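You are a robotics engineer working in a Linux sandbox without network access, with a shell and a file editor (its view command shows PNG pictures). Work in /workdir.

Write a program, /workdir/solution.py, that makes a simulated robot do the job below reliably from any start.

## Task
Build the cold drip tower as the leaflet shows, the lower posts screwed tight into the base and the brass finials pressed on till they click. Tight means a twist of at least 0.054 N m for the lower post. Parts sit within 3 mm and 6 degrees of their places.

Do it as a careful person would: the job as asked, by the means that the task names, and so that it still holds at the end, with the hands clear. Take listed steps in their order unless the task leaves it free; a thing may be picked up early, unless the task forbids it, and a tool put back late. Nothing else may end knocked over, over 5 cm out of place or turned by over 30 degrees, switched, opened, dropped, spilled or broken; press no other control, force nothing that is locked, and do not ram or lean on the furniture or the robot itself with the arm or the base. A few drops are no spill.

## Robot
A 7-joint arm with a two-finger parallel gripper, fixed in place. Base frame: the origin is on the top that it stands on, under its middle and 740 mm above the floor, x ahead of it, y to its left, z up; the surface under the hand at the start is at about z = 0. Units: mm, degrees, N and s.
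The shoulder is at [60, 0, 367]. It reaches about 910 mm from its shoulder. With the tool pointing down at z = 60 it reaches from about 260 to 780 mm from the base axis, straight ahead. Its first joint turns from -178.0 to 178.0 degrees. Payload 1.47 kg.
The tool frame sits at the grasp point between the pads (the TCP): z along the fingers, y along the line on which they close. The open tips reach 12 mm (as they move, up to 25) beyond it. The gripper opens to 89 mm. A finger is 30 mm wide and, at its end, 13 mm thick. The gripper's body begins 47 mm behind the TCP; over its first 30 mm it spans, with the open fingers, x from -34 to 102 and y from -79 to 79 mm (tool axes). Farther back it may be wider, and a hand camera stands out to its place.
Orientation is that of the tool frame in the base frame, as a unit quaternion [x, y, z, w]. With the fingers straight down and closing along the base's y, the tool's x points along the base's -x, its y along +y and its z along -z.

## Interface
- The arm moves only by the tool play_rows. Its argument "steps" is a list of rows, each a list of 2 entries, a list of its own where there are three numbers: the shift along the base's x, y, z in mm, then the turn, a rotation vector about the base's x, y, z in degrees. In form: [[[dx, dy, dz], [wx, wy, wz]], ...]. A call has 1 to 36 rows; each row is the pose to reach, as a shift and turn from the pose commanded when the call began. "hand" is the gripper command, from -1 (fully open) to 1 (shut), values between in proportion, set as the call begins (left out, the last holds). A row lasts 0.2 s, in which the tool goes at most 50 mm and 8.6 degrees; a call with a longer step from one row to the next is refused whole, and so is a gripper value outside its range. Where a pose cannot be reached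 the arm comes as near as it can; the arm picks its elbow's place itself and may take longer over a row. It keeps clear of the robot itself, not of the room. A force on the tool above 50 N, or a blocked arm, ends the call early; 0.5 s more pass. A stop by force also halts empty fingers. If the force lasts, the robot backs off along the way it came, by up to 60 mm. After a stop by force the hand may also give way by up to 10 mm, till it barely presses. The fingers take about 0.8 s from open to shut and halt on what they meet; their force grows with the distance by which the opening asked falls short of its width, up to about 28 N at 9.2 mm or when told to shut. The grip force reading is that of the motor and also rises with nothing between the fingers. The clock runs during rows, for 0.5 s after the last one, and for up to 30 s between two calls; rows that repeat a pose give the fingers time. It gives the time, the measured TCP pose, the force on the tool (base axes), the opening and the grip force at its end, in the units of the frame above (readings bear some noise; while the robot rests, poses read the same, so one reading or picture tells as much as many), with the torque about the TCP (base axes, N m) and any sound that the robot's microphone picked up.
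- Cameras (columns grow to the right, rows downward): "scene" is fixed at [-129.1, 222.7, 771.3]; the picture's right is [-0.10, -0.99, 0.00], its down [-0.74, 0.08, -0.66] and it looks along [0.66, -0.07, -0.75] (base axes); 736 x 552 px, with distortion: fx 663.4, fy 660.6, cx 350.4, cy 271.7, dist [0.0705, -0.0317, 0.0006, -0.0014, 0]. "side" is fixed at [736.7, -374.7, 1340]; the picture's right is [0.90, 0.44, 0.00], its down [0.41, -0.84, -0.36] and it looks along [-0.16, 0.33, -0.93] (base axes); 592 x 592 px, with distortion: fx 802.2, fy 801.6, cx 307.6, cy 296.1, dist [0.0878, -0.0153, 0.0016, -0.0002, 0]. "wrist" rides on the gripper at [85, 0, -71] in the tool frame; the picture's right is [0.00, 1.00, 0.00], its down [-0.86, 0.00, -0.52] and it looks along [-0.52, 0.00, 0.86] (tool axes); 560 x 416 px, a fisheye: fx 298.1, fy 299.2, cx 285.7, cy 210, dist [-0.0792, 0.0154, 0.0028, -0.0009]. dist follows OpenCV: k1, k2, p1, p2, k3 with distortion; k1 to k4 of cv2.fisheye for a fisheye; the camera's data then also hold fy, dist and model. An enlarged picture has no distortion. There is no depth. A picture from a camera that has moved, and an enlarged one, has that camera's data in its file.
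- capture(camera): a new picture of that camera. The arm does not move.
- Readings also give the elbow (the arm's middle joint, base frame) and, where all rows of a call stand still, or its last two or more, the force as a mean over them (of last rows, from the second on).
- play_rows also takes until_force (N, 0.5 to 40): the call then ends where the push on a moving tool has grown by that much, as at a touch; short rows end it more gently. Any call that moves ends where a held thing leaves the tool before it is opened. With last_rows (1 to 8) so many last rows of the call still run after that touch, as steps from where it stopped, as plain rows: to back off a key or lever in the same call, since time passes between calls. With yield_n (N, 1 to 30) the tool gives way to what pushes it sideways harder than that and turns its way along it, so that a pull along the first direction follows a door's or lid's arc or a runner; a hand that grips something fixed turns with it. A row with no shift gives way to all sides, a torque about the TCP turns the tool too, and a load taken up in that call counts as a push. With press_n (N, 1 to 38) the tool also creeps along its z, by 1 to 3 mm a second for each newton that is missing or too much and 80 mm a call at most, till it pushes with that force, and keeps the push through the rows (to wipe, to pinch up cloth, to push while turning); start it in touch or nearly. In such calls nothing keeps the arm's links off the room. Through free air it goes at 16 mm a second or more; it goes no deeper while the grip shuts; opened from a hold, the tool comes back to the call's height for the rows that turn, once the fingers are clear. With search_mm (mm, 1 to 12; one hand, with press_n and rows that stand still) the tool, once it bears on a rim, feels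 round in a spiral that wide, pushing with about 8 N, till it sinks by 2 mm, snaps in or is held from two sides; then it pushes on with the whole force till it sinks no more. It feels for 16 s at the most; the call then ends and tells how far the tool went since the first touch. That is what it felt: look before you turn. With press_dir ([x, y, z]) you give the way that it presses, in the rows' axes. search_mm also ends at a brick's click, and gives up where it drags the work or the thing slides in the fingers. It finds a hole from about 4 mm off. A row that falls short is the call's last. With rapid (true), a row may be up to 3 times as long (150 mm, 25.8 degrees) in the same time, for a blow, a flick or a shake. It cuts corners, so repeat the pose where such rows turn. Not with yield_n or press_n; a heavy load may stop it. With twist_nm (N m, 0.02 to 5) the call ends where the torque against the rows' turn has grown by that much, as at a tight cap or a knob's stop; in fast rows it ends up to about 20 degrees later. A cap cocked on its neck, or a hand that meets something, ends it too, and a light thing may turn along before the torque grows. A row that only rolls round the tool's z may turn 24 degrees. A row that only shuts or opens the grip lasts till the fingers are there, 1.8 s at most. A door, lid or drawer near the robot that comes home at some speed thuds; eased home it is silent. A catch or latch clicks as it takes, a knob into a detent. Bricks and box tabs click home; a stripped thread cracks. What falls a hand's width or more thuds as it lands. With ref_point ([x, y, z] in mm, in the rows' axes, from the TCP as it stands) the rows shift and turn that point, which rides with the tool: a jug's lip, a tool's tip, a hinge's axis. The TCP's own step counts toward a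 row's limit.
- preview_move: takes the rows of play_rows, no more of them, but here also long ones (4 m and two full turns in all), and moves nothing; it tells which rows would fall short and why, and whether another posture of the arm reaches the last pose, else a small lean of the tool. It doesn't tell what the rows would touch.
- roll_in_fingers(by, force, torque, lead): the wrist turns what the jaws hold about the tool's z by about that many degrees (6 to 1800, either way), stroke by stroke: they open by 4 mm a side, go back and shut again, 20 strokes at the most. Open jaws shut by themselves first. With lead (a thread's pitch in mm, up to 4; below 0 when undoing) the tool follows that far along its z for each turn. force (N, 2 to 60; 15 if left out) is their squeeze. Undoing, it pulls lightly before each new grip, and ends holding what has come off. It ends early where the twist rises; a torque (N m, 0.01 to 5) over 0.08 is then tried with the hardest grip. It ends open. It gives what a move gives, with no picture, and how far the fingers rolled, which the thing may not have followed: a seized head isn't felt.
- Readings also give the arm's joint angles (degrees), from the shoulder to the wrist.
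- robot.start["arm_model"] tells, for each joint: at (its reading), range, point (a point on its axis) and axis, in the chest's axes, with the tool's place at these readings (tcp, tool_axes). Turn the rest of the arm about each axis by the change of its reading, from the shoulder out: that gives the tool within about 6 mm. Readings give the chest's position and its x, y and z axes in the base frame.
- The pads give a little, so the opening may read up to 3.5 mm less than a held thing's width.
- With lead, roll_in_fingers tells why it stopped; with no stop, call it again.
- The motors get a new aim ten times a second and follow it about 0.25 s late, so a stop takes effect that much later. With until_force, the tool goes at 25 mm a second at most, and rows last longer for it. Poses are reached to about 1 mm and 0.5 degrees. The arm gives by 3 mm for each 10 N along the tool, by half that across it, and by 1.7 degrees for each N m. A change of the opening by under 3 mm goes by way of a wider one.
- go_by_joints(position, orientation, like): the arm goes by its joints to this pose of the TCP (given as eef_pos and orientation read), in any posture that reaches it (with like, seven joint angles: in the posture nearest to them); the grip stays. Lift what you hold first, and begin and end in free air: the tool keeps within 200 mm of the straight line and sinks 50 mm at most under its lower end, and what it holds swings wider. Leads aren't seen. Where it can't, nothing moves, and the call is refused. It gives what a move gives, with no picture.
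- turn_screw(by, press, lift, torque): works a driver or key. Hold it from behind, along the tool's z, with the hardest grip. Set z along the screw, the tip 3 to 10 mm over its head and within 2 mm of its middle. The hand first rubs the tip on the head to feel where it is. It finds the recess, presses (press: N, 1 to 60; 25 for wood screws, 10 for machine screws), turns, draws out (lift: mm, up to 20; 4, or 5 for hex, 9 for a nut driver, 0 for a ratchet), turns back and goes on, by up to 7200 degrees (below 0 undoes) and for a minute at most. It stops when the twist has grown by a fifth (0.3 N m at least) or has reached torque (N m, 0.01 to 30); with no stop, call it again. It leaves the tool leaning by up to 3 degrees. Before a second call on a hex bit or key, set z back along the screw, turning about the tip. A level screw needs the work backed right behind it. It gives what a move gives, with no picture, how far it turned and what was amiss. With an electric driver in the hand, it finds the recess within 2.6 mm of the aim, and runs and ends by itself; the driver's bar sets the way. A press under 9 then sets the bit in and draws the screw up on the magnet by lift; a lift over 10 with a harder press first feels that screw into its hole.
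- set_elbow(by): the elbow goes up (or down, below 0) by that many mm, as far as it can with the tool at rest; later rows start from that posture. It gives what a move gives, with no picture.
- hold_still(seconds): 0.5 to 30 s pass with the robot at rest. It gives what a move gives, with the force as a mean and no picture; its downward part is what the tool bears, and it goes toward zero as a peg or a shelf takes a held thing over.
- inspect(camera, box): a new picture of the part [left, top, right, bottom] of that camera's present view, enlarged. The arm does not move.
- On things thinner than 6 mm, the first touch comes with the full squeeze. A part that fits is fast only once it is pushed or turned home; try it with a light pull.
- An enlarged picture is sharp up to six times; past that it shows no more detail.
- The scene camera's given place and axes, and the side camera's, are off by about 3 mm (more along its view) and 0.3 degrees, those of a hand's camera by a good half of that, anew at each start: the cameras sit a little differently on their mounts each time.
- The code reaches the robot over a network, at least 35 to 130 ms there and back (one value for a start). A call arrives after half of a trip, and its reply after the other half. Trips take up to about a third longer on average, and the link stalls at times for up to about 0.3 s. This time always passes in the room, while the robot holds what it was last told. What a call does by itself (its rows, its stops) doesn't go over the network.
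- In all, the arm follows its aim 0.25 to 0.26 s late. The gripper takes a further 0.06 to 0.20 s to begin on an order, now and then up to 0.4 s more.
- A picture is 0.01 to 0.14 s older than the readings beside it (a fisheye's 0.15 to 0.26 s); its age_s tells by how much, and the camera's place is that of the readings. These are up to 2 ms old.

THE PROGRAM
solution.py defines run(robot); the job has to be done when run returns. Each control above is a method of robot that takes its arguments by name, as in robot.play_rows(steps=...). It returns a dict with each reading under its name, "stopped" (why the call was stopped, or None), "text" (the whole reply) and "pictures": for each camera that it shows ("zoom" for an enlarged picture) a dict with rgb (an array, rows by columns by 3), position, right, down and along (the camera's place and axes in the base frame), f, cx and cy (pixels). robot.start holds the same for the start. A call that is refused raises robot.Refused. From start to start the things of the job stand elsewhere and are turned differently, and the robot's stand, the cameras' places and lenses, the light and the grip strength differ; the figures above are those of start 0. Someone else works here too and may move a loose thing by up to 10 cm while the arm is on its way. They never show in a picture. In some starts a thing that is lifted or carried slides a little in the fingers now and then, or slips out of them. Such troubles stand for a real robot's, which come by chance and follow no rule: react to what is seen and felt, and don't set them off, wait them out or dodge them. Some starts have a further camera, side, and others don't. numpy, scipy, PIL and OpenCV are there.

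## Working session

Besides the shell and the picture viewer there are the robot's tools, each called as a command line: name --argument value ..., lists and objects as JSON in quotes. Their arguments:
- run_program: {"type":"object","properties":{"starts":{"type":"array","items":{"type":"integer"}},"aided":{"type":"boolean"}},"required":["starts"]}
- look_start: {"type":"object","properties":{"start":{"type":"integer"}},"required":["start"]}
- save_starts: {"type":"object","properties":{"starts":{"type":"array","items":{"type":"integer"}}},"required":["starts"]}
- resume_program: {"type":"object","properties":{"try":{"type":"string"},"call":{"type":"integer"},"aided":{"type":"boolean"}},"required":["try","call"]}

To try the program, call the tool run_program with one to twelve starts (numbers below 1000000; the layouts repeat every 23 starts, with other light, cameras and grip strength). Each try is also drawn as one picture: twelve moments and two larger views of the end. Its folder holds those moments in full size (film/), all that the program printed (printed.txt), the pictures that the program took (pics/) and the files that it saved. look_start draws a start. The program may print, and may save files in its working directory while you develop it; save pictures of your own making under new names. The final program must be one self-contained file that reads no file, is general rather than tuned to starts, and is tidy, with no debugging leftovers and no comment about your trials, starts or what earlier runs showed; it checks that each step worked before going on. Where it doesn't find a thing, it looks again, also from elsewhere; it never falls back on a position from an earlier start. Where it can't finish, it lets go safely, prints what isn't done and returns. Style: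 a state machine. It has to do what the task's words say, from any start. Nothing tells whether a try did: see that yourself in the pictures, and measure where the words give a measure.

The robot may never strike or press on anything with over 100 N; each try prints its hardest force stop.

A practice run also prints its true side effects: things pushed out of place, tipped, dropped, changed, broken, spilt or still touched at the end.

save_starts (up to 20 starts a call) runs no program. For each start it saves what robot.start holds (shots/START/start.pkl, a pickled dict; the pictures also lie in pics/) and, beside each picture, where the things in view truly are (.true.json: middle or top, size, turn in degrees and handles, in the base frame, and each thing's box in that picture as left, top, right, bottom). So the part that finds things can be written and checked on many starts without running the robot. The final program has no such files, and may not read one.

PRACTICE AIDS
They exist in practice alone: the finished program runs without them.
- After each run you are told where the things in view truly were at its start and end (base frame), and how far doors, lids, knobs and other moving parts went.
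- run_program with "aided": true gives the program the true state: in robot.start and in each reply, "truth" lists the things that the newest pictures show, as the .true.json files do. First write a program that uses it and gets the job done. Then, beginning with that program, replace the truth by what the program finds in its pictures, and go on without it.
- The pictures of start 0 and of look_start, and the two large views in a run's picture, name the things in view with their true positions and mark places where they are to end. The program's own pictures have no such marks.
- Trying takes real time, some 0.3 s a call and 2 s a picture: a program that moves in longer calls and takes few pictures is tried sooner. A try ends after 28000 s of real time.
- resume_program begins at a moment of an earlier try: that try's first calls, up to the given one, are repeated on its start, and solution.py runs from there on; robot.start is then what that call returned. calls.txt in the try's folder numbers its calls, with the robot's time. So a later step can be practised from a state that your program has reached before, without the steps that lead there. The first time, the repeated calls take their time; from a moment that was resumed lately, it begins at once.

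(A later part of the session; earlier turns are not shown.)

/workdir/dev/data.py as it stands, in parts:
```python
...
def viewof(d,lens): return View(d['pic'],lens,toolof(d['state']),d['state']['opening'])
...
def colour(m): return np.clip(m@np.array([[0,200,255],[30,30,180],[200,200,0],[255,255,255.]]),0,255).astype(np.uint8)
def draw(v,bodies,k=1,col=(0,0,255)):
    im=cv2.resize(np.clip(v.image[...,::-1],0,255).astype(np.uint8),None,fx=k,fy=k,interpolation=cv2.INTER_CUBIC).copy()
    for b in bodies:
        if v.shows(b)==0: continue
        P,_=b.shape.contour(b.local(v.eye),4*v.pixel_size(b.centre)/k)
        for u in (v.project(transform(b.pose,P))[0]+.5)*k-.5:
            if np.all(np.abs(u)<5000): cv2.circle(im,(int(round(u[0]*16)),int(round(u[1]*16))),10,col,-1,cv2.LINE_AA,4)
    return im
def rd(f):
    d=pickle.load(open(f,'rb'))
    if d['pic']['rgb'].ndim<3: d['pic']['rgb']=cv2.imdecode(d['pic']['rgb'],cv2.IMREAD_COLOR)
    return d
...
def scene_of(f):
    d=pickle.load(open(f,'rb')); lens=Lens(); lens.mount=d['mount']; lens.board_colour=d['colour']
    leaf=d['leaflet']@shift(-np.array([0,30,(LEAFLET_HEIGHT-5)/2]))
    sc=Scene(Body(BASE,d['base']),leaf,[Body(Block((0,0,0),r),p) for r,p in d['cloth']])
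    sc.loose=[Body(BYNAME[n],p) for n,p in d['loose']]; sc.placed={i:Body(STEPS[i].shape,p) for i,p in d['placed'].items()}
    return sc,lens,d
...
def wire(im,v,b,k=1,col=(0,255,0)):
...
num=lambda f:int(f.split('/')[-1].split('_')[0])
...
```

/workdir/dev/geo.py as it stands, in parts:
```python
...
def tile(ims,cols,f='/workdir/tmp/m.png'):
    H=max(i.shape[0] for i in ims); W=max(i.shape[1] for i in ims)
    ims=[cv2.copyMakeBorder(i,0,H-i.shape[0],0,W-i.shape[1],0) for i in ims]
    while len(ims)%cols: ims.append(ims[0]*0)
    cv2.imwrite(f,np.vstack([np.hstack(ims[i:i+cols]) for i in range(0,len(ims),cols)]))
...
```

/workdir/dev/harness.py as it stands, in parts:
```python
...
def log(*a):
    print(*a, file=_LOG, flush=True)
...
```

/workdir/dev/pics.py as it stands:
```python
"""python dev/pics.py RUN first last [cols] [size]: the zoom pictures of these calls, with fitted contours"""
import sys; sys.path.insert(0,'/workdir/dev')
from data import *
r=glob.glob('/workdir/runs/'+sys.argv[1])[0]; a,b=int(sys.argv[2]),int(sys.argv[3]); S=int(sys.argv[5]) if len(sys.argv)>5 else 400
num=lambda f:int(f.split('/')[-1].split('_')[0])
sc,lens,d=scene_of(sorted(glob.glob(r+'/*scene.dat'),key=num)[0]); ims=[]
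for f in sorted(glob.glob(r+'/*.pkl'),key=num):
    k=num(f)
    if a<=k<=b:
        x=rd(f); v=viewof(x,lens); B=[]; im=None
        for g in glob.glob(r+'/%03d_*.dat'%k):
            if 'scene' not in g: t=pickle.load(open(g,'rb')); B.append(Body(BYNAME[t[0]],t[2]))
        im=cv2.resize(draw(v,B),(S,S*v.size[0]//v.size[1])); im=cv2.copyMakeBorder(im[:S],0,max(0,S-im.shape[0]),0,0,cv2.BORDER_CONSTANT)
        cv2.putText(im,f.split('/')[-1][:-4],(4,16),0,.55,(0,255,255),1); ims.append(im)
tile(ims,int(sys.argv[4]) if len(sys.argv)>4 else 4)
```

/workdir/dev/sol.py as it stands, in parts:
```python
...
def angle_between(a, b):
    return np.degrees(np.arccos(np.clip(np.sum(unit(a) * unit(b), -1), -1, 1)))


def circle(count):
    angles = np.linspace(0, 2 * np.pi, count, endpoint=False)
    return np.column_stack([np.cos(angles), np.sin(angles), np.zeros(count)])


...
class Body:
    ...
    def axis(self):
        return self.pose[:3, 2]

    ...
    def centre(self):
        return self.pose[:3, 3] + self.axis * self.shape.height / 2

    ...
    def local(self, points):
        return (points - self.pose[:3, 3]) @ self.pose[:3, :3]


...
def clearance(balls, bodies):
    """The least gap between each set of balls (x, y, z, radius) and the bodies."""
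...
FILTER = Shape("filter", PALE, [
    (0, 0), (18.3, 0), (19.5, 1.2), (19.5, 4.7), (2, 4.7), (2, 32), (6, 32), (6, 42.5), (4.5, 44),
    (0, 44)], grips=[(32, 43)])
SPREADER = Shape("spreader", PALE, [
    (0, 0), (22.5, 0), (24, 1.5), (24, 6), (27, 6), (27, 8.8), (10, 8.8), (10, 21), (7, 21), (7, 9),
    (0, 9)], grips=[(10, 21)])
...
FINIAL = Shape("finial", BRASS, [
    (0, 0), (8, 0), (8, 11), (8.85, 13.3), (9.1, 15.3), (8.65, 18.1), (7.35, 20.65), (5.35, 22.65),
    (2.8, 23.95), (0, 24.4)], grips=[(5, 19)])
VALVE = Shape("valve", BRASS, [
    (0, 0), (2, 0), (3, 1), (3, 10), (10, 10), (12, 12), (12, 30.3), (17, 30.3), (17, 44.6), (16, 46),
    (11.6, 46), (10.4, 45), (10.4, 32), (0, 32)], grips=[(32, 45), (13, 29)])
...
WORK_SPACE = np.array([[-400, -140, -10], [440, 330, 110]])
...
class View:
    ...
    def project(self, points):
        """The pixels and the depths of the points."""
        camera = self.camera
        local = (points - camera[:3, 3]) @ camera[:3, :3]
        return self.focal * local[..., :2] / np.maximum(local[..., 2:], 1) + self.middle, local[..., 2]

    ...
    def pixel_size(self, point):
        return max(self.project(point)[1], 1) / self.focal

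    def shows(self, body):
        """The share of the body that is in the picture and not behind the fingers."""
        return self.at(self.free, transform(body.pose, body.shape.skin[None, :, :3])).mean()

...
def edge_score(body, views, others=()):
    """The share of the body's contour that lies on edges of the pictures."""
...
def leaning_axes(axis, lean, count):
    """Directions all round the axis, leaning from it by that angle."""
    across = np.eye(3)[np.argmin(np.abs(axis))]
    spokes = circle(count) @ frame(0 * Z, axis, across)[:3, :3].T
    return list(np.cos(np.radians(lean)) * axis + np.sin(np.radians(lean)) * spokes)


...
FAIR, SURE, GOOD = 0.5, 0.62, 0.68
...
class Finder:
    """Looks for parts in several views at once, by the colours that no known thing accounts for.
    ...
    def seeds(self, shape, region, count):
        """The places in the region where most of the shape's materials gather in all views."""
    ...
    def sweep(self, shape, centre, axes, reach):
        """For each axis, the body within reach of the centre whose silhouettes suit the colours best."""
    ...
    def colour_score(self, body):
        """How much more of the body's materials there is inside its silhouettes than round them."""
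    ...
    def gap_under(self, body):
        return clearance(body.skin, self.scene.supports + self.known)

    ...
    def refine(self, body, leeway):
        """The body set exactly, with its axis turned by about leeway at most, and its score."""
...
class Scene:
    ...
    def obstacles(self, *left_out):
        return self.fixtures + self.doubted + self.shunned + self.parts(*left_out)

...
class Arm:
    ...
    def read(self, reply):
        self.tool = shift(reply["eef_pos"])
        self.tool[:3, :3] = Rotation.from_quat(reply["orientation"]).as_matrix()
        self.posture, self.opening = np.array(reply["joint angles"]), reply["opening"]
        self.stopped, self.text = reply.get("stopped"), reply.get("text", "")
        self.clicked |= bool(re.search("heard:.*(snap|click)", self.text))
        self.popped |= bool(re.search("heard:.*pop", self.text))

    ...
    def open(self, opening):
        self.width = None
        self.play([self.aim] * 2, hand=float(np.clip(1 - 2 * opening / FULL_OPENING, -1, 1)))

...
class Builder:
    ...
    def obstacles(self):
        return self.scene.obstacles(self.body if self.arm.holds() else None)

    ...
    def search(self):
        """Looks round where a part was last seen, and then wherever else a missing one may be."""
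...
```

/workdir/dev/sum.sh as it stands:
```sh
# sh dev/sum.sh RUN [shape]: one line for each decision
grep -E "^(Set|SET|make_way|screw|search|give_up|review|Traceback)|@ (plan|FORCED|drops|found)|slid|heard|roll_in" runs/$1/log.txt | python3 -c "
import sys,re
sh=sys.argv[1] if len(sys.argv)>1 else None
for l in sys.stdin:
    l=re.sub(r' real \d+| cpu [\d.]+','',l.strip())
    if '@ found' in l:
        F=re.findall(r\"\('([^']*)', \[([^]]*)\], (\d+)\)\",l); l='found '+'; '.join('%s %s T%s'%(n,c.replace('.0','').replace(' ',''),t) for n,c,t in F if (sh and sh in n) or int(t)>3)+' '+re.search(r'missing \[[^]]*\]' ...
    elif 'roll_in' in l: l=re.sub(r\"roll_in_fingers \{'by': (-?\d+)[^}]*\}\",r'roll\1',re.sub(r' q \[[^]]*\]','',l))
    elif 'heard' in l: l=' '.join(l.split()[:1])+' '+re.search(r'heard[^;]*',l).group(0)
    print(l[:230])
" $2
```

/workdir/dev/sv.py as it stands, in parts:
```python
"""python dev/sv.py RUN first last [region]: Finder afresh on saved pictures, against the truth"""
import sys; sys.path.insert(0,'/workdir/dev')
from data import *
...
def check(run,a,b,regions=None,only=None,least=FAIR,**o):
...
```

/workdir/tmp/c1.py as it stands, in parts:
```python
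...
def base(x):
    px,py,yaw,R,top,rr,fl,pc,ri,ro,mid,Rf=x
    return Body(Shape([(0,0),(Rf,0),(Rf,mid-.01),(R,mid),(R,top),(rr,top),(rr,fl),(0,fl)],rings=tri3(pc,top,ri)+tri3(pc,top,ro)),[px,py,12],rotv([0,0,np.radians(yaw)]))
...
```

```bash
cd /workdir && grep -n "FORCED POP" -A70 runs/038_start66/log.txt | cut -c1-260 | head -130
```

```text
606:   @ FORCED POP
607-choose 15 valve real 2497
608-   @ plan finial [540.  79. 228.] T0 lean 0 hold [-0.  0. 29.] cost 1.2 cpu 1.4
609-approach 12 finial real 2499
610-   450 1178 play_rows {'steps': 2, 'hand': 0.298087739032621} [519.1, 1.8, 341.7] o 31.5 F [0.4, -0.4, 0.0] q [-6, -10, 2, 128, 15, 52, -58] 
611-   451 1180 go_by_joints {} [539.7, 79.0, 346.0] o 31.5 F [-0.1, -0.1, 0.8] q [-2, 2, 12, 111, -1, 66, 10] 
612-   453 1181 inspect {'box': [245, 133, 324, 212]} [539.5, 79.1, 345.9] o 31.5 F [0.6, 0.0, -0.9] q [-2, 2, 12, 111, -1, 66, 10] 
613-   @ still_there finial True 0.82 [ 0.3 -0.2  0.3  0.  -0.   0. ] [540.7  78.7 228.6]
614-   454 1183 play_rows {'steps': 6} [540.6, 78.9, 276.1] o 31.5 F [0.3, 0.0, 0.0] q [-2, 6, 12, 118, -2, 55, 11] 
615-   456 1185 inspect {'box': [229, 177, 340, 289]} [540.6, 78.8, 276.5] o 31.5 F [0.1, -0.2, 0.1] q [-2, 6, 12, 118, -2, 55, 11] 
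616-   @ still_there finial True 0.85 [ 0.3  0.1  0.6  0.  -0.   0. ] [541.   78.9 229.3]
617-grasp 12 finial real 2515
618-   457 1187 play_rows {'steps': 6, 'until_force': 5} [541.3, 79.1, 246.0] o 31.5 F [-0.7, -0.5, 0.1] q [-2, 9, 11, 120, -2, 51, 11] 
619-   458 1188 play_rows {'steps': 4, 'hand': 1} [541.3, 79.1, 246.2] o 17.5 F [-0.6, -0.9, 0.7] q [-2, 9, 11, 120, -2, 51, 11] 
620-press 12 finial real 2521
621-   459 1190 play_rows {'steps': 6, 'until_force': 8} [541.7, 79.0, 246.2] o 17.5 F [-0.3, 0.1, 0.3] q [-2, 9, 11, 120, -2, 50, 11] stopped in row 6: the force on the tool changed by as much as was asked; the commanded pose now lies on the row's line, as fa
622-   460 1193 play_rows {'steps': 7, 'until_force': 14} [543.6, 79.5, 246.3] o 17.5 F [-0.2, -0.3, 1.5] q [-2, 9, 11, 121, -2, 50, 11] stopped in row 7: the force on the tool changed by as much as was asked; the commanded pose now lies on the row's line, as 
623-   461 1195 play_rows {'steps': 8, 'until_force': 20} [547.9, 80.1, 246.2] o 17.5 F [-2.8, 0.2, 17.5] q [-1, 9, 11, 121, -3, 48, 11] 
624-SETBACK press the finial does not click
625-recover 12 finial real 2541
626-   463 1196 inspect {'box': [220, 213, 348, 342]} [547.9, 80.1, 246.2] o 17.5 F [-1.0, -0.1, 17.6] q [-1, 9, 11, 121, -3, 48, 11] 
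627-   @ find_held finial 0.84 [-0.3  0.2 -0.3 -0.1 -0.1 -0. ] 1.8s
628-lift 12 finial real 2554
629-   464 1200 play_rows {'steps': 8} [544.2, 79.5, 273.9] o 18.0 F [0.8, -0.1, -3.4] q [-2, 6, 11, 119, -1, 54, 10] 
630-carry 12 finial real 2567
631-   465 1209 play_rows {'steps': 4} [494.8, 79.9, 293.4] o 18.0 F [-0.6, -0.3, -0.9] q [-1, -4, 11, 127, 1, 55, 10] heard: pop, pop, thud, thud, thud
632-   466 1212 play_rows {'steps': 12} [360.2, -59.9, 194.7] o 17.6 F [-0.5, -0.2, -0.7] q [-11, -19, 0, 160, 0, 38, 4] 
633-   467 1214 play_rows {'steps': 8} [410.4, -59.9, 75.0] o 17.6 F [-0.4, 0.0, -0.6] q [-10, 15, 0, 152, 0, 13, 6] 
634-   469 1216 inspect {'box': [220, 213, 349, 342]} [410.2, -59.8, 75.2] o 17.6 F [0.1, -0.3, -0.9] q [-10, 15, 0, 152, 0, 13, 6] 
635-   @ find_held finial 0.94 [ 0.2 -0.9  0.2 -0.  -0.  -0. ] 0.1s
636-set_down 12 finial real 2639
637-   470 1217 play_rows {'steps': 2} [410.5, -61.1, 72.2] o 17.6 F [-0.5, -0.1, 2.4] q [-11, 15, 1, 152, 0, 12, 5] 
638-   471 1218 play_rows {'steps': 15, 'until_force': 2} [410.1, -61.0, 72.2] o 17.6 F [0.6, 0.6, 2.5] q [-10, 15, 0, 152, 0, 12, 6] stopped in row 2: the force on the tool changed by as much as was asked; the commanded pose now lies on the row's line, as far
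639-   472 1219 play_rows {'steps': 2, 'hand': 0.40157480314960625} [409.9, -60.7, 72.2] o 26.5 F [0.2, -0.2, 0.7] q [-10, 15, 0, 152, 0, 12, 6] heard: thud
640-   473 1220 play_rows {'steps': 5} [409.5, -60.9, 102.3] o 26.5 F [0.3, -0.3, 0.8] q [-10, 9, 0, 153, 0, 18, 5] heard: thud
641-   474 1222 play_rows {'steps': 6} [409.1, -60.9, 171.7] o 26.5 F [0.4, -0.2, -0.3] q [-10, -5, 0, 152, 0, 33, 5] 
642-search 12 finial real 2660
643-   475 1226 go_by_joints {} [344.7, -14.3, 333.4] o 26.5 F [-0.4, -0.3, -0.3] q [9, -42, 2, 154, -19, 67, 141] 
644-   476 1228 play_rows {'steps': 2, 'hand': -1.0} [344.8, -14.3, 333.3] o 88.5 F [0.5, 0.7, 0.5] q [9, -42, 2, 153, -19, 67, 141] 
645-   478 1229 inspect {'box': [180, 52, 392, 264]} [344.8, -14.3, 333.3] o 88.5 F [0.5, -0.2, 0.3] q [9, -42, 2, 153, -19, 67, 141] 
646-   479 1232 go_by_joints {} [432.3, -94.7, 341.6] o 88.8 F [1.1, 0.6, -0.2] q [-13, -19, 0, 134, -4, 63, 50] 
647-   481 1233 inspect {'box': [179, 51, 391, 263]} [432.0, -94.5, 341.6] o 88.3 F [0.4, 0.4, -0.3] q [-13, -19, 0, 134, -4, 62, 50] 
648-   482 1235 go_by_joints {} [403.0, 19.8, 333.6] o 88.3 F [0.8, 0.3, 0.7] q [4, -34, 8, 150, -15, 54, 14] 
649-   484 1236 inspect {'box': [180, 51, 392, 263]} [403.1, 19.6, 333.6] o 88.3 F [-0.3, -0.2, 0.1] q [4, -34, 8, 150, -14, 54, 14] 
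650-   485 1251 go_by_joints {} [344.5, 42.2, 397.7] o 88.3 F [0.3, -0.2, 0.5] q [11, -40, 3, 140, -7, 78, 60] 
651-   487 1252 inspect {'box': [155, 27, 416, 287]} [344.7, 42.0, 397.7] o 88.3 F [0.8, 0.0, 0.5] q [12, -39, 2, 140, -7, 78, 60] 
652-   488 1255 go_by_joints {} [317.2, 190.9, 389.6] o 88.3 F [-0.4, -0.3, 0.5] q [40, -38, -9, 142, 7, 68, -44] 
653-   490 1256 inspect {'box': [152, 25, 417, 290]} [317.2, 190.7, 389.7] o 88.3 F [0.3, 0.3, 0.0] q [40, -38, -9, 142, 7, 68, -44] 
654-   491 1259 go_by_joints {} [512.3, 195.7, 387.9] o 88.3 F [0.5, 1.1, 0.3] q [23, -8, -2, 120, 9, 54, -45] 
655-   493 1260 inspect {'box': [152, 24, 419, 291]} [512.3, 195.7, 387.7] o 88.3 F [-0.3, -0.5, -0.1] q [23, -8, -2, 120, 9, 54, -45] 
656-   494 1262 go_by_joints {} [696.0, 187.8, 380.5] o 88.9 F [-0.8, 0.6, -0.6] q [14, 18, 1, 94, 7, 42, -35] 
657-   496 1263 inspect {'box': [153, 25, 418, 290]} [696.1, 188.0, 380.1] o 88.3 F [-0.4, 0.1, 1.6] q [14, 18, 1, 94, 7, 42, -35] 
658-   497 1265 go_by_joints {} [699.5, 3.6, 377.0] o 88.3 F [0.6, 0.3, -0.2] q [7, 13, -8, 104, 14, 36, -10] 
659-   499 1266 inspect {'box': [154, 25, 419, 290]} [699.5, 3.6, 377.1] o 88.3 F [0.9, 0.4, 0.9] q [7, 12, -8, 104, 14, 36, -10] 
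660-   500 1269 go_by_joints {} [511.7, -9.7, 388.1] o 88.7 F [-0.7, -0.3, 0.4] q [0, -18, -6, 131, 13, 51, -10] 
661-   502 1270 inspect {'box': [154, 27, 417, 290]} [511.7, -9.8, 388.0] o 88.6 F [-0.3, 0.0, -0.1] q [0, -18, -6, 131, 13, 50, -10] 
662-   503 1304 go_by_joints {} [398.4, 20.9, 330.3] o 88.6 F [0.0, 0.3, -0.3] q [32, -51, -27, 161, -36, 45, -150] 
663-   505 1305 inspect {'box': [139, 11, 431, 303]} [398.5, 20.8, 330.6] o 88.6 F [0.7, -0.3, -0.3] q [32, -51, -27, 161, -36, 45, -150] 
664-   506 1310 go_by_joints {} [527.9, -123.1, 330.2] o 88.6 F [0.8, -0.7, 0.0] q [-21, 7, -6, 110, 28, 72, 40] 
665-   508 1311 inspect {'box': [140, 12, 432, 303]} [528.0, -123.1, 330.2] o 88.6 F [0.2, 0.8, 0.5] q [-21, 7, -6, 110, 28, 72, 40] 
666-   509 1313 go_by_joints {} [629.7, 20.7, 317.3] o 88.6 F [0.0, 0.4, -0.6] q [4, 38, -4, 64, 3, 96, 0] 
667-   511 1315 inspect {'box': [124, 0, 447, 322]} [629.7, 20.4, 317.2] o 88.6 F [0.3, -0.3, -0.4] q [4, 38, -4, 64, 3, 96, 0] 
668-   512 1317 go_by_joints {} [540.7, 164.0, 330.9] o 88.6 F [0.0, 0.1, -0.2] q [28, 16, 2, 97, -23, 81, -55] 
669-   514 1318 inspect {'box': [138, 10, 430, 303]} [540.8, 164.1, 330.9] o 88.8 F [0.6, -0.7, -0.3] q [28, 16, 2, 97, -23, 81, -55] 
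670-   @ is_seated finial False 0.18 [0. 0. 0. 0. 0. 0.] [540.7  79.1 227.7]
671-Traceback (most recent call last):
672-  File "solution.py", line 2157, in run
673-    try: HOOK(_P)
674-         ~~~~^^^^
675-  File "solution.py", line 2194, in HOOK
676-    b.run()
```

```bash
cd /workdir && python3 - <<'E'
import glob,re
for r in sorted(glob.glob('runs/03[1678]_start*')):
    L=open(r+'/log.txt').read().split('\n'); st=''
    out=[]
    for l in L:
        if l and not l.startswith(' '):
            st=l
            if re.match(r'(seat) 1[234]',st): out.append('|')
            if re.match(r'(press) 1[234]',st): out.append('P')
        elif re.match(r'(seat|press) 1[234]',st) and 'until_force' in l:
            m=re.search(r"until_force': (\d+)\} \[([^]]*)\].*F \[([^]]*)\]",l)
            z=float(m.group(2).split(',')[2])
            out.append('%s:%.1f%s%s'%(m.group(1),z,'s' if 'stopped' in l else '','*' if 'snap' in l or 'click' in l else ''))
    print(r[5:],' '.join(out)[:200])
E
grep -n "FORCED POP" -A45 runs/038_start62/log.txt | grep -E "press|until_force|grasp|heard" | cut -c1-250
```

```text
031_start36 | 4:248.5s* P | 4:246.2s* P | 4:253.4s* P
031_start37 | 4:245.7s* P | 4:245.7s* P | 4:246.1s* P
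031_start38 | 4:246.3s* P | 4:247.2s* P | 4:247.2s* P
031_start39 | 4:246.2s* P | 4:250.7s* P | 4:246.2s* P
031_start40 | 4:246.5s* P | 4:246.1s* P | 4:250.5s* P
031_start41 | 4:246.9s* P | 4:246.8s* P | 4:246.6s* P
031_start42 | 4:247.2s* P | 4:246.0s* P | 4:246.9s* P
031_start43 | 4:246.0s* P | 4:245.8s* P | 4:248.1s* P
036_start44 | 4:245.6s* P | 4:246.6s* P | 4:250.0s* P
036_start45 | 4:247.8s* P | 4:247.0s* P | 4:246.6s* P
036_start46 | 4:246.2s* P | 4:246.0s* P | 4:247.2s* P
036_start47 | 4:246.5s* P | 4:246.6s* P | 4:246.4s* P
036_start51 | 4:246.7s* P | 4:246.6s* P | 4:249.3s* P
036_start53 | 4:246.4s* P | 4:248.5s* P | 4:246.6s* P
036_start54 | 4:244.8s* P | 4:248.4s* P
036_start55 | 4:246.4s* P | 4:250.7s* P | 4:247.3s* P
036_start57 | 4:245.2s* P | 4:251.1s* P | 4:238.5s* P
036_start58 | 4:246.6s* P | 4:246.1s* P | 4:250.3s* P
036_start59 | 4:247.6s* P | 4:246.9s* P
036_start60 | 4:245.9s* P | 4:250.3s* P | 4:255.3s* P
037_start54 | 4:245.8s* P
038_start61 | 4:246.1s* P | 4:245.1s* P | 4:248.9s* P
038_start62 | 4:247.0s* P | 4:249.4s* P | 4:248.9s* P P 8:248.8s 14:248.7s 20:245.3 P 8:249.3s 14:248.9s 20:246.6 P 8:248.9s 14:248.6 20:244.3
038_start63 | 4:245.8s* P | 4:250.9s* P | 4:238.3s* P
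038_start64 
038_start65 | 4:246.8s* P | 4:246.9s* P
038_start66 | 4:247.1s* P | 4:246.4s* P | 4:247.1s* P P 8:246.2s 14:246.3s 20:246.2
038_start67 | 4:246.9s* P | 4:250.8s* P | 4:246.1s* P
038_start68 | 4:246.3s* P | 4:259.8s 4:259.4s 4:258.7s 4:258.5s 4:258.6s 4:259.2s 4:259.2s 4:258.1s 4:259.8s 4:255.8s P 8:253.9s 14:253.6s 20:253.5s P 8:246.4s* | 4:251.7s 4:251.8s 4:251.9s 4:251.7s 4:251.8s 4:25
038_start77 | 4:247.4s* P | 4:248.0s* P | 4:246.3s* P
038_start82 | 4:249.6s* P | 4:248.5s* P | 4:247.6s* P
755-grasp 12 finial real 3031
756-   563 1390 play_rows {'steps': 6, 'until_force': 5} [541.0, 75.2, 248.9] o 31.5 F [0.4, 0.5, -0.2] q [20, 8, -6, 121, -18, 52, -79] 
758-press 12 finial real 3040
759-   565 1394 play_rows {'steps': 6, 'until_force': 8} [542.3, 76.0, 248.8] o 17.8 F [0.9, 0.3, 0.7] q [20, 9, -6, 121, -18, 52, -79] stopped in row 6: the force on the tool changed by as much as was asked; the commanded pose now lies on the row's 
760-   566 1396 play_rows {'steps': 7, 'until_force': 14} [542.4, 75.8, 248.7] o 17.8 F [-0.3, 0.8, 0.3] q [20, 8, -6, 121, -18, 51, -79] stopped in row 7: the force on the tool changed by as much as was asked; the commanded pose now lies on the row'
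761-   567 1398 play_rows {'steps': 8, 'until_force': 20} [542.9, 76.1, 245.3] o 17.5 F [-1.7, -0.7, 14.4] q [20, 9, -6, 122, -19, 50, -79] 
781-grasp 13 finial real 3094
782-   582 1420 play_rows {'steps': 6, 'until_force': 5} [491.5, -5.1, 249.8] o 31.4 F [0.1, -0.7, 0.2] q [1, -5, -6, 138, 20, 42, -80] 
784-press 13 finial real 3102
785-   584 1424 play_rows {'steps': 6, 'until_force': 8} [492.6, -5.5, 249.3] o 17.4 F [0.7, 0.0, -0.4] q [1, -5, -6, 138, 20, 42, -80] stopped in row 5: the force on the tool changed by as much as was asked; the commanded pose now lies on the row's 
786-   585 1426 play_rows {'steps': 7, 'until_force': 14} [493.4, -5.9, 248.9] o 18.2 F [-0.6, 0.0, 0.0] q [1, -5, -6, 139, 20, 41, -80] stopped in row 7: the force on the tool changed by as much as was asked; the commanded pose now lies on the row's
787-   586 1428 play_rows {'steps': 8, 'until_force': 20} [493.8, -5.9, 246.6] o 17.5 F [-0.7, 0.5, 14.4] q [1, -4, -7, 138, 20, 41, -80] 
```

```bash
cd /workdir && for s in 64 61 65; do echo == $s; sh dev/sum.sh 038_start$s | grep -v "^roll\|^screw\|roll1500\|roll90" | tail -22 | cut -c1-200; done; tail -5 runs/038_start64/printed.txt; ls runs/038_start64 | tail -20
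```

```text
== 64
@ drops {6: 287, 15: 391, 16: 60}
found grounds glass 393,45,43 T20; valve 569,284,11 T72 missing []
search None False
found grounds glass 393,45,43 T20; valve 569,283,14 T74 missing []
@ plan carafe [374. -61.  45.] T0 lean 0 hold [ 0.  0. 41.] cost 0.5
@ plan lower post [505. 194.  75.] T0 lean 0 hold [ 0.  0. 95.] cost 0.2
@ plan lower post [455. 194.  75.] T0 lean 0 hold [ 0. -0. 95.] cost 0.4
@ plan lower post [405. 194.  75.] T0 lean 0 hold [-0.  0. 95.] cost 0.5
@ plan wide shelf [250.  12.  29.] T1 lean 0 hold [-0. 45. 23.] cost 0.7
@ plan grounds glass [393.  45.  43.] T20 lean 15 hold [-13.   0.  58.] cost 0.8
@ plan filter [340. 203.  34.] T0 lean 0 hold [ 0.  0. 62.] cost 3.7
@ FORCED DROP filter [431. 120. 207.]
211 heard: thud
SETBACK carry the part left the fingers
search 6 filter
Traceback (most recent call last):
== 61
442 heard: snap 
@ plan finial [666. -71.  24.] T0 lean -15 hold [12.  0. 30.] cost 2.8
466 heard: snap 
@ plan valve [657. 286.  22.] T0 lean 0 hold [ 0.  0. 56.] cost 2.6
@ FORCED DROP valve [656. 287. 212.]
484 heard: thud
SETBACK carry the part left the fingers
search 15 valve
found valve 687,359,24 T175 missing []
make_way 15 valve
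SETBACK make_way the valve cannot be gripped
search 15 valve
found valve 687,359,24 T174 missing []
make_way 15 valve
SETBACK make_way the valve cannot be gripped
search 15 valve
found valve 687,359,24 T174 missing []
make_way 15 valve
SETBACK make_way the valve cannot be gripped
search 15 valve
found  missing ['valve']
give_up 15 valve
== 65
SETBACK carry the part left the fingers
search 13 finial
found finial 554,-281,20 T84 missing []
@ plan finial [ 466. -546.   24.] T0 lean 0 hold [-0.  0. 30.] cost 2.7
401 heard: snap 
make_way 14 finial
@ plan water glass [ 586. -408.   54.] T0 lean 45 hold [-43.  -0.  50.] cost 3.8
search 14 finial
found finial 554,-281,20 T84; water glass 329,-85,41 T90 missing []
make_way 14 finial
SETBACK make_way the finial cannot be gripped
search 14 finial
found water glass 329,-85,41 T90; finial 554,-281,20 T85 missing []
make_way 14 finial
SETBACK make_way the finial cannot be gripped
search 14 finial
found water glass 329,-85,41 T90; finial 554,-281,20 T86 missing []
make_way 14 finial
SETBACK make_way the finial cannot be gripped
search 14 finial
found water glass 329,-85,41 T90 missing ['finial']
give_up 14 finial
ted(fallen_in, round_tower, scene.obstacles())
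                   ~~~~~~~~~~~~^~~~~~~~~~~~~~~~~~~~~~~~~~~~~~~~~~~~~~~~~~~~~~~~~~~~~~
TypeError: can't multiply sequence by non-int of type 'numpy.bool'

sim 702 real 1558 cpu 145
204_approach.pkl
204_still_there.dat
217_search.pkl
220_search.pkl
223_search.pkl
226_search.pkl
229_search.pkl
232_search.pkl
236_search.pkl
239_search.pkl
242_search.pkl
245_is_seated.dat
245_search.pkl
calls.txt
film
film.png
log.txt
pics
printed.txt
solution.py
```

```bash
cd /workdir && export OMP_NUM_THREADS=1 && python dev/pics.py 038_start64 217 245 4 380
```

```text
(no output)
```

View /workdir/tmp/m.png

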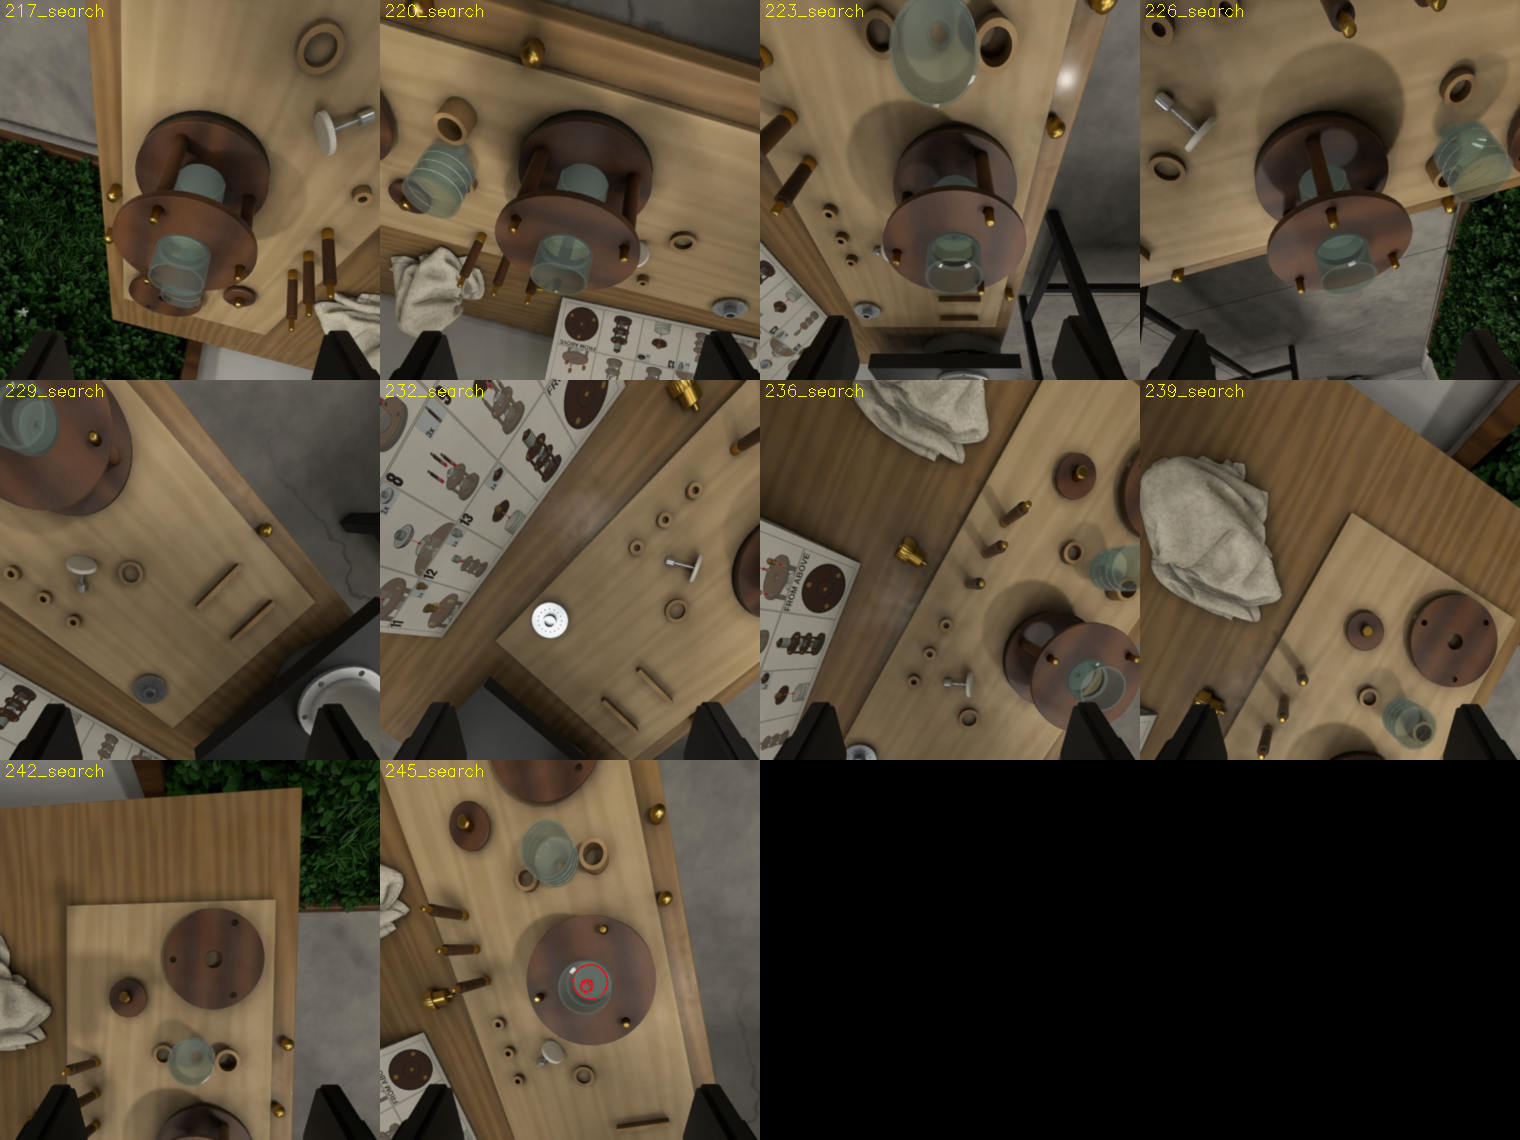

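```bash
cd /workdir && export OMP_NUM_THREADS=1 && cat > tmp/d.py <<'E'
import sys; sys.path.insert(0,'/workdir/dev')
from sv import *
sc,V,T,fd,found=check('038_start64',229,245,only=['filter'],least=SURE)
t=[t for t in T if 'filter' in t['name']]; print(t)
fd=Finder(V,sc,sc.inlays+list(sc.placed.values())+[x for x in sc.loose if x.shape is not FILTER])
for s in fd.seeds(SPREADER,WORK_SPACE,8):
    print('seed',s.round())
    if norm(s-t[0]['centre'])<50:
        for f in (fd.standing,fd.lying,fd.leaning):
            print(f.__name__,[(round(m.score,2),m.body and m.body.centre.round().tolist(),m.body and round(angle_between(m.body.axis,Z))) for m in f(FILTER,s)])
c=np.array(t[0]['centre'])
M=fd.sweep(FILTER,c,leaning_axes(Z,FILTER.resting_lean,30),10); print(FILTER.resting_lean,[(round(m.score,2),m.body.axis.round(2)) for m in M[:3]])
m=fd.refine(M[0].body,4); print(m.score,m.body.centre,fd.colour_score(m.body),edge_score(m.body,m.body.views,fd.known),fd.gap_under(m.body))
ims=[]
for v,e,va in zip(V,fd.evidence,fd.valid):
    if v.shows(m.body)>0.3:
        u=v.project(c)[0].astype(int); h=int(45/v.pixel_size(c))
        for im in (draw(v,[m.body]),colour(e*va)):
            im=cv2.copyMakeBorder(im,h,h,h,h,cv2.BORDER_CONSTANT); ims.append(cv2.resize(im[u[1]:u[1]+2*h,u[0]:u[0]+2*h],(260,260)))
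tile(ims,4)
E
python tmp/d.py
```

```text
038_start64 229 245 6 views; missing ['filter'] [] cpu 2
[{'name': 'ceramic filter', 'centre': [435.0, 132.0, 25.0], 'size': [39.0, 39.0, 44.0], 'yaw': -142.0, 'tilt': 110, 'foot_top_z': [-6.0, 55.0]}]
seed [440. 121.  41.]
standing []
lying [(np.float64(0.58), [435.0, 133.0, 25.0], 109)]
leaning [(np.float64(0.58), [435.0, 133.0, 25.0], 109)]
110 [(np.float32(0.45), array([-0.55,  0.76, -0.34])), (np.float32(0.45), array([-0.38,  0.86, -0.34])), (np.float32(0.32), array([-0.7 ,  0.63, -0.34]))]
0.5791230242705899 [434.66 132.56  25.18] 0.5276729928597637 0.6134230452111408 0.952967161838453
```

View /workdir/tmp/m.png

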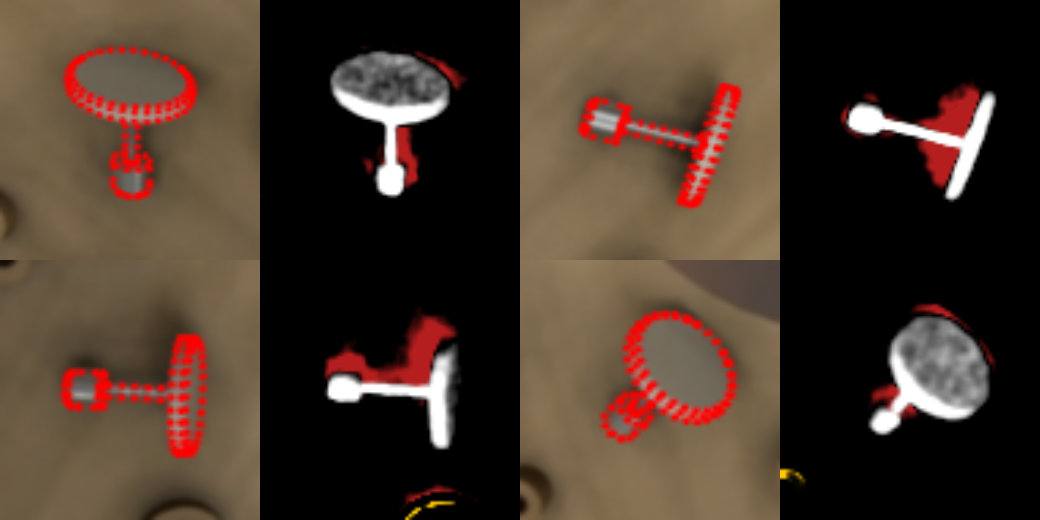

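```bash
cd /workdir && export OMP_NUM_THREADS=1 && ls runs/038_start61/*scene.dat | tail -4; ls runs/038_start65/*scene.dat | tail -5; ls runs/038_start61/*search.pkl | tail -12 | head -4;  ls runs/038_start65/*search.pkl | tail -8; cat > tmp/e.py <<'E'
import sys; sys.path.insert(0,'/workdir/dev')
from data import *
ims=[]
for run,shape in (('038_start61',VALVE),('038_start65',FINIAL)):
    r='/workdir/runs/'+run
    S=[f for f in sorted(glob.glob(r+'/*scene.dat'),key=num)]
    f=[f for f in S if any(b.shape is shape for b in scene_of(f)[0].loose)][-2]
    sc,lens,d=scene_of(f); b=[b for b in sc.loose if b.shape is shape][0]
    print(f,b.centre,b.axis,sc.base.local(b.centre))
    obs=sc.obstacles(b)
    for o in obs:
        g=clearance(b.skin,[o])
        if g<39: print('   near',getattr(o.shape,'name','block'),o.centre.round(),round(float(g),1),getattr(o.shape,'rounding',''))
    F=[x for x in sorted(glob.glob(r+'/*search.pkl'),key=num) if num(x)<=num(f)]
    k=0
    for x in F[::-1]:
        v=viewof(rd(x),lens)
        if v.shows(b)>0.9 and k<3:
            k+=1; im=draw(v,[b])
            for c in sc.cloth:
                u,z=v.project(c.centre); cv2.circle(im,tuple(u.astype(int)),int(c.shape.rounding/v.pixel_size(c.centre)),(0,255,0),1)
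            wire(im,v,sc.leaflet)
            ims.append(cv2.resize(im,(500,500)))
tile(ims,3)
E
python tmp/e.py
```

```text
runs/038_start61/471_scene.dat
runs/038_start61/496_scene.dat
runs/038_start61/505_scene.dat
runs/038_start61/514_scene.dat
runs/038_start65/383_scene.dat
runs/038_start65/406_scene.dat
runs/038_start65/440_scene.dat
runs/038_start65/449_scene.dat
runs/038_start65/458_scene.dat
runs/038_start61/395_search.pkl
runs/038_start61/398_search.pkl
runs/038_start61/401_search.pkl
runs/038_start61/490_search.pkl
runs/038_start65/437_search.pkl
runs/038_start65/440_search.pkl
runs/038_start65/443_search.pkl
runs/038_start65/446_search.pkl
runs/038_start65/449_search.pkl
runs/038_start65/452_search.pkl
runs/038_start65/455_search.pkl
runs/038_start65/458_search.pkl
/workdir/runs/038_start61/505_scene.dat [686.75 358.64  23.91] [ 0.1 -0.  -1. ] [147.15 337.19  12.28]
   near block [485. 237. -21.] -0.2 0.0
   near block [781. 459.  27.] 28.9 91.78235124467014
   near block [787. 435.  27.] 18.5 90.79647570252934
   near block [775. 417.  25.] 5.3 83.35466393669883
   near block [763. 399.  23.] -7.1 75.8946638440411
   near block [757. 375.  21.] -12.3 67.0820393249937
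   near block [745. 357.  19.] -19.7 60.0
/workdir/runs/038_start65/449_scene.dat [ 553.52 -281.15   20.18] [0.59 0.8  0.09] [ 50.64 172.05   8.49]
   near block [ 510. -176.  -20.] 11.4 0.0
   near block [ 441. -325.    6.] -0.6 0.0
   near holder [ 542. -270.   19.] 3.1 
   near holder [ 578. -305.   19.] 22.2 
```

View /workdir/tmp/m.png

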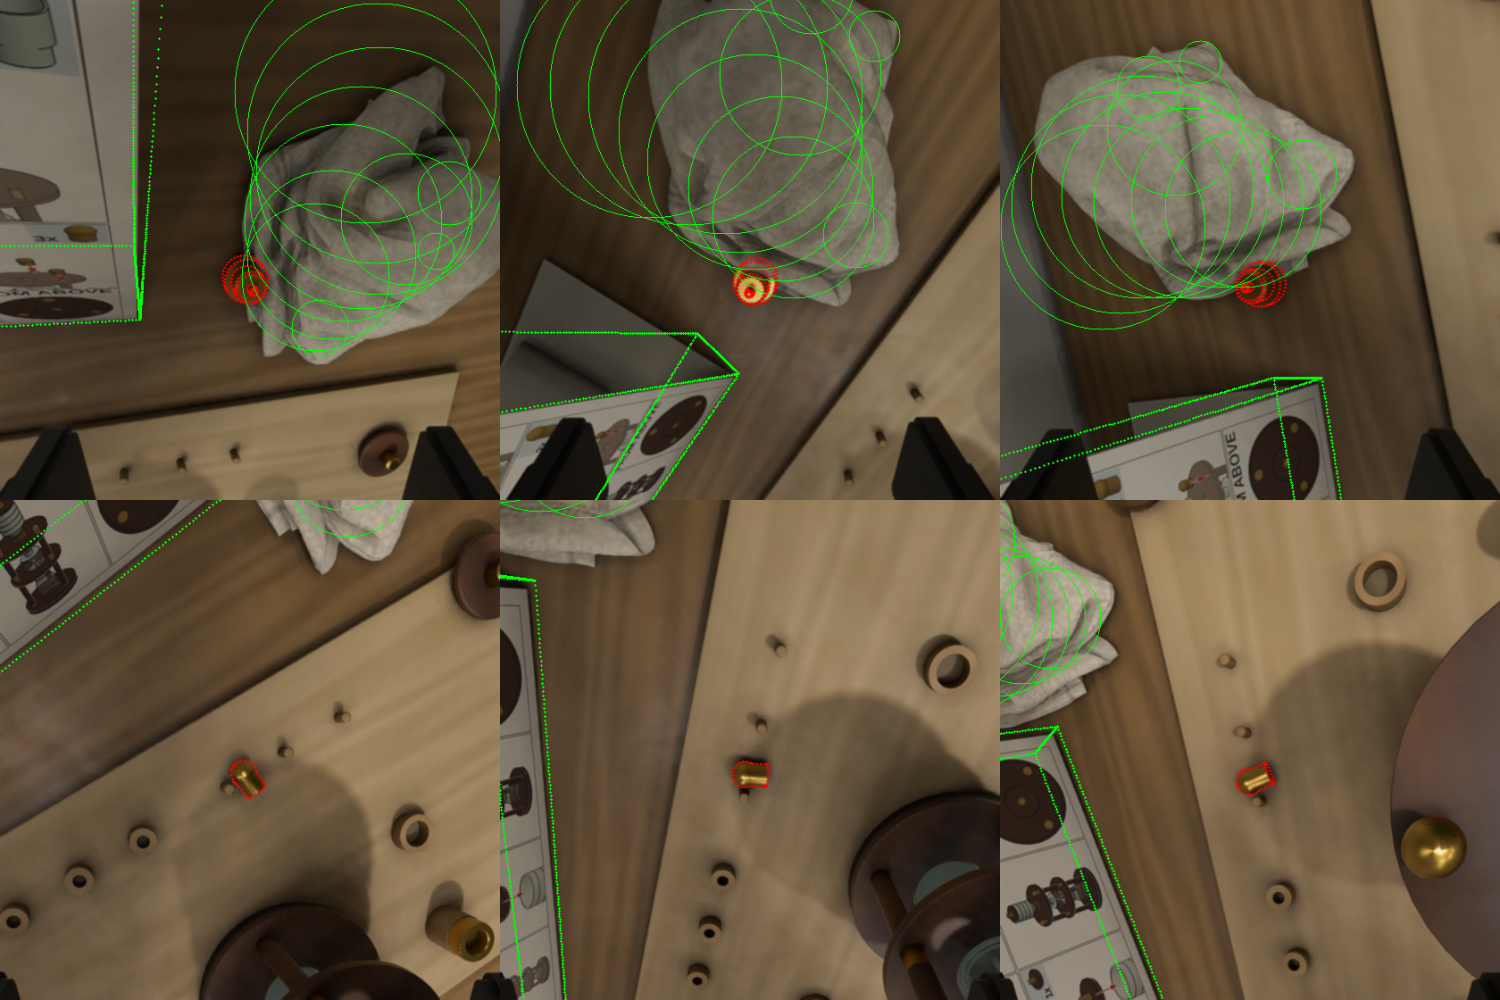

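```bash
cd /workdir && export OMP_NUM_THREADS=1 && sh dev/sum.sh 038_start68 finial | grep -v "^roll\|^screw" | sed -n 14,90p | cut -c1-220; grep -n "^search\|^choose" runs/038_start68/log.txt -A1 | grep -A1 "search" | grep -v "^--" | cut -c1-60 | head -40
```

```text
@ plan grounds glass [ 380. -203.   43.] T20 lean 0 hold [-0.  0. 62.] cost 0.5
@ plan filter [238.  -3.  34.] T0 lean -30 hold [29.  0. 53.] cost 4.6
@ plan spreader [327. -30.  22.] T0 lean 0 hold [ 0.  0. 36.] cost 2.1
@ FORCED DROP spreader [ 376. -264.  193.]
205 heard: thud
SETBACK carry the part left the fingers
search 7 spreader
found finial 727,-495,23 T0; finial 421,-514,24 T0; finial 421,-66,10 T0 missing []
@ plan spreader [ 386. -184.   22.] T0 lean 0 hold [ 0.  0. 36.] cost 2.0
@ plan upper post [ 543. -270.   61.] T0 lean 0 hold [-0.  0. 77.] cost 0.2
@ plan upper post [ 579. -305.   61.] T0 lean 0 hold [ 0. -0. 77.] cost 0.4
@ plan upper post [ 614. -341.   62.] T0 lean 0 hold [ 0. -0. 77.] cost 0.4
@ plan narrow shelf [ 595. -579.   29.] T0 lean -45 hold [16. 41. 21.] cost 5.6
@ FORCED DROP narrow shelf [ 420. -412.  274.]
SETBACK carry the part left the fingers
search 11 narrow shelf
found finial 727,-495,23 T0; finial 421,-514,24 T0; finial 421,-66,10 T0; narrow shelf 492,-399,77 T116; water glass 546,-483,40 T90 missing []
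make_way 11 narrow shelf
@ plan water glass [ 546. -483.   40.] T90 lean 90 hold [-50.  -0.  14.] cost 3.2
search 11 narrow shelf
found finial 727,-495,23 T0; finial 421,-514,24 T0; finial 422,-66,11 T0; narrow shelf 492,-399,77 T116; water glass 303,-41,41 T90 missing []
make_way 11 narrow shelf
@ plan finial [ 421. -514.   24.] T0 lean -15 hold [ 4. -0. 34.] cost 2.6
search 11 narrow shelf
found finial 727,-495,23 T0; finial 422,-66,11 T0; narrow shelf 492,-399,77 T116; water glass 303,-41,41 T90; finial 246,-331,24 T0 missing []
make_way 11 narrow shelf
SETBACK make_way the narrow shelf cannot be gripped
search 11 narrow shelf
found finial 728,-494,23 T0; water glass 303,-41,41 T90; finial 246,-331,24 T0; narrow shelf 492,-399,77 T64; finial 422,-62,11 T57 missing []
@ plan narrow shelf [ 492. -399.   77.] T64 lean 45 hold [-16.  41.  21.] cost 3.7
@ plan finial [ 246. -331.   24.] T0 lean 0 hold [ 0.  0. 30.] cost 1.7
459 heard: snap 
@ plan finial [422. -62.  11.] T57 lean -60 hold [23.  0. 30.] cost 6.7
505 heard: pop 
SETBACK press the finial does not click
search 13 finial
found finial 728,-494,23 T0; water glass 303,-41,41 T90; finial 242,-338,21 T86 missing []
@ plan finial [ 438. -325.  229.] T0 lean 0 hold [-0. -0. 30.] cost 1.3
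540 heard: snap 
@ plan finial [ 242. -338.   21.] T86 lean 30 hold [ 1.  0. 32.] cost 6.0
SETBACK carry the finial cannot be brought to its place as it is held
search 13 finial
found finial 728,-494,23 T0; water glass 303,-41,41 T90; finial 360,-351,223 T92 missing []
@ plan finial [ 360. -351.  223.] T92 lean 90 hold [-21.  -0.  22.] cost 7.7
SETBACK seat the finial does not go into its seat
search 13 finial
found finial 728,-494,23 T0; water glass 303,-41,41 T90; finial 244,-333,26 T0 missing []
@ plan finial [ 244. -333.   26.] T0 lean 0 hold [ 0.  0. 29.] cost 1.8
SETBACK seat the finial does not go into its seat
search 13 finial
found finial 728,-494,23 T0; water glass 303,-41,41 T90; finial 245,-329,23 T180 missing []
@ plan finial [ 728. -494.   23.] T0 lean 45 hold [-17.  -0.  30.] cost 12.0
806 heard: thud 
SETBACK carry the part left the fingers
search 13 finial
found water glass 303,-41,41 T90; finial 245,-329,23 T180; finial 575,-474,20 T86 missing []
@ plan finial [ 575. -474.   20.] T86 lean 90 hold [-21.   0.  22.] cost 8.5
835 heard: snap 
make_way 14 finial
@ plan finial [ 245. -329.   23.] T180 lean -90 hold [ 3.  0. 22.] cost 8.3
search 14 finial
found water glass 303,-41,41 T90; finial 245,-330,21 T88 missing []
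@ plan finial [ 245. -330.   21.] T88 lean -90 hold [21.  0. 22.] cost 7.0
891 heard: snap 
@ plan valve [ 675. -341.   35.] T0 lean 15 hold [-11.  -0.  58.] cost 2.9
@ plan water glass [303. -41.  41.] T90 lean 60 hold [-63.   0.  43.] cost 3.1
@ FORCED DROP water glass [303. -40.  85.]
SETBACK lift the part left the fingers
search 16 water glass
found water glass 302,-47,40 T90 missing []
@ plan water glass [302. -47.  40.] T90 lean -45 hold [43.  0. 50.] cost 3.5
@ plan lid [ 680. -443.   25.] T0 lean 15 hold [-6. -0. 43.] cost 4.0
review None False
275:search 7 spreader real 1463
276-   208 650 go_by_joints {} [315.9, -228.4, 273.3] o 7.9 
436:search 11 narrow shelf real 1830
437-   326 866 go_by_joints {} [313.0, -315.5, 347.5] o 8.0 
480:search 11 narrow shelf real 2042
481-   360 953 go_by_joints {} [300.6, -8.8, 229.5] o 66.9 F
521:search 11 narrow shelf real 2209
522-   394 1031 go_by_joints {} [190.8, -328.5, 334.8] o 27.
534:search 11 narrow shelf real 2239
535-   404 1050 go_by_joints {} [375.0, -472.3, 308.9] o 88.
685:search 13 finial real 2924
686-   521 1333 go_by_joints {} [226.8, -292.4, 350.6] o 26.
747:search 13 finial real 3135
748-   569 1444 go_by_joints {} [255.5, -327.8, 335.0] o 25.
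866:search 13 finial real 3532
867-   676 1625 go_by_joints {} [126.9, -337.8, 328.8] o 26.
984:search 13 finial real 3913
985-   783 1790 go_by_joints {} [207.0, -362.8, 348.7] o 26.
1016:search 13 finial real 4035
1017-   808 1873 go_by_joints {} [548.6, -462.7, 339.3] o 8.
1087:search 14 finial real 4222
1088-   862 2005 go_by_joints {} [225.6, -292.3, 349.9] o 26
1186:search 16 water glass real 4476
1187-   935 2180 go_by_joints {} [289.1, -27.4, 250.8] o 7.7
```

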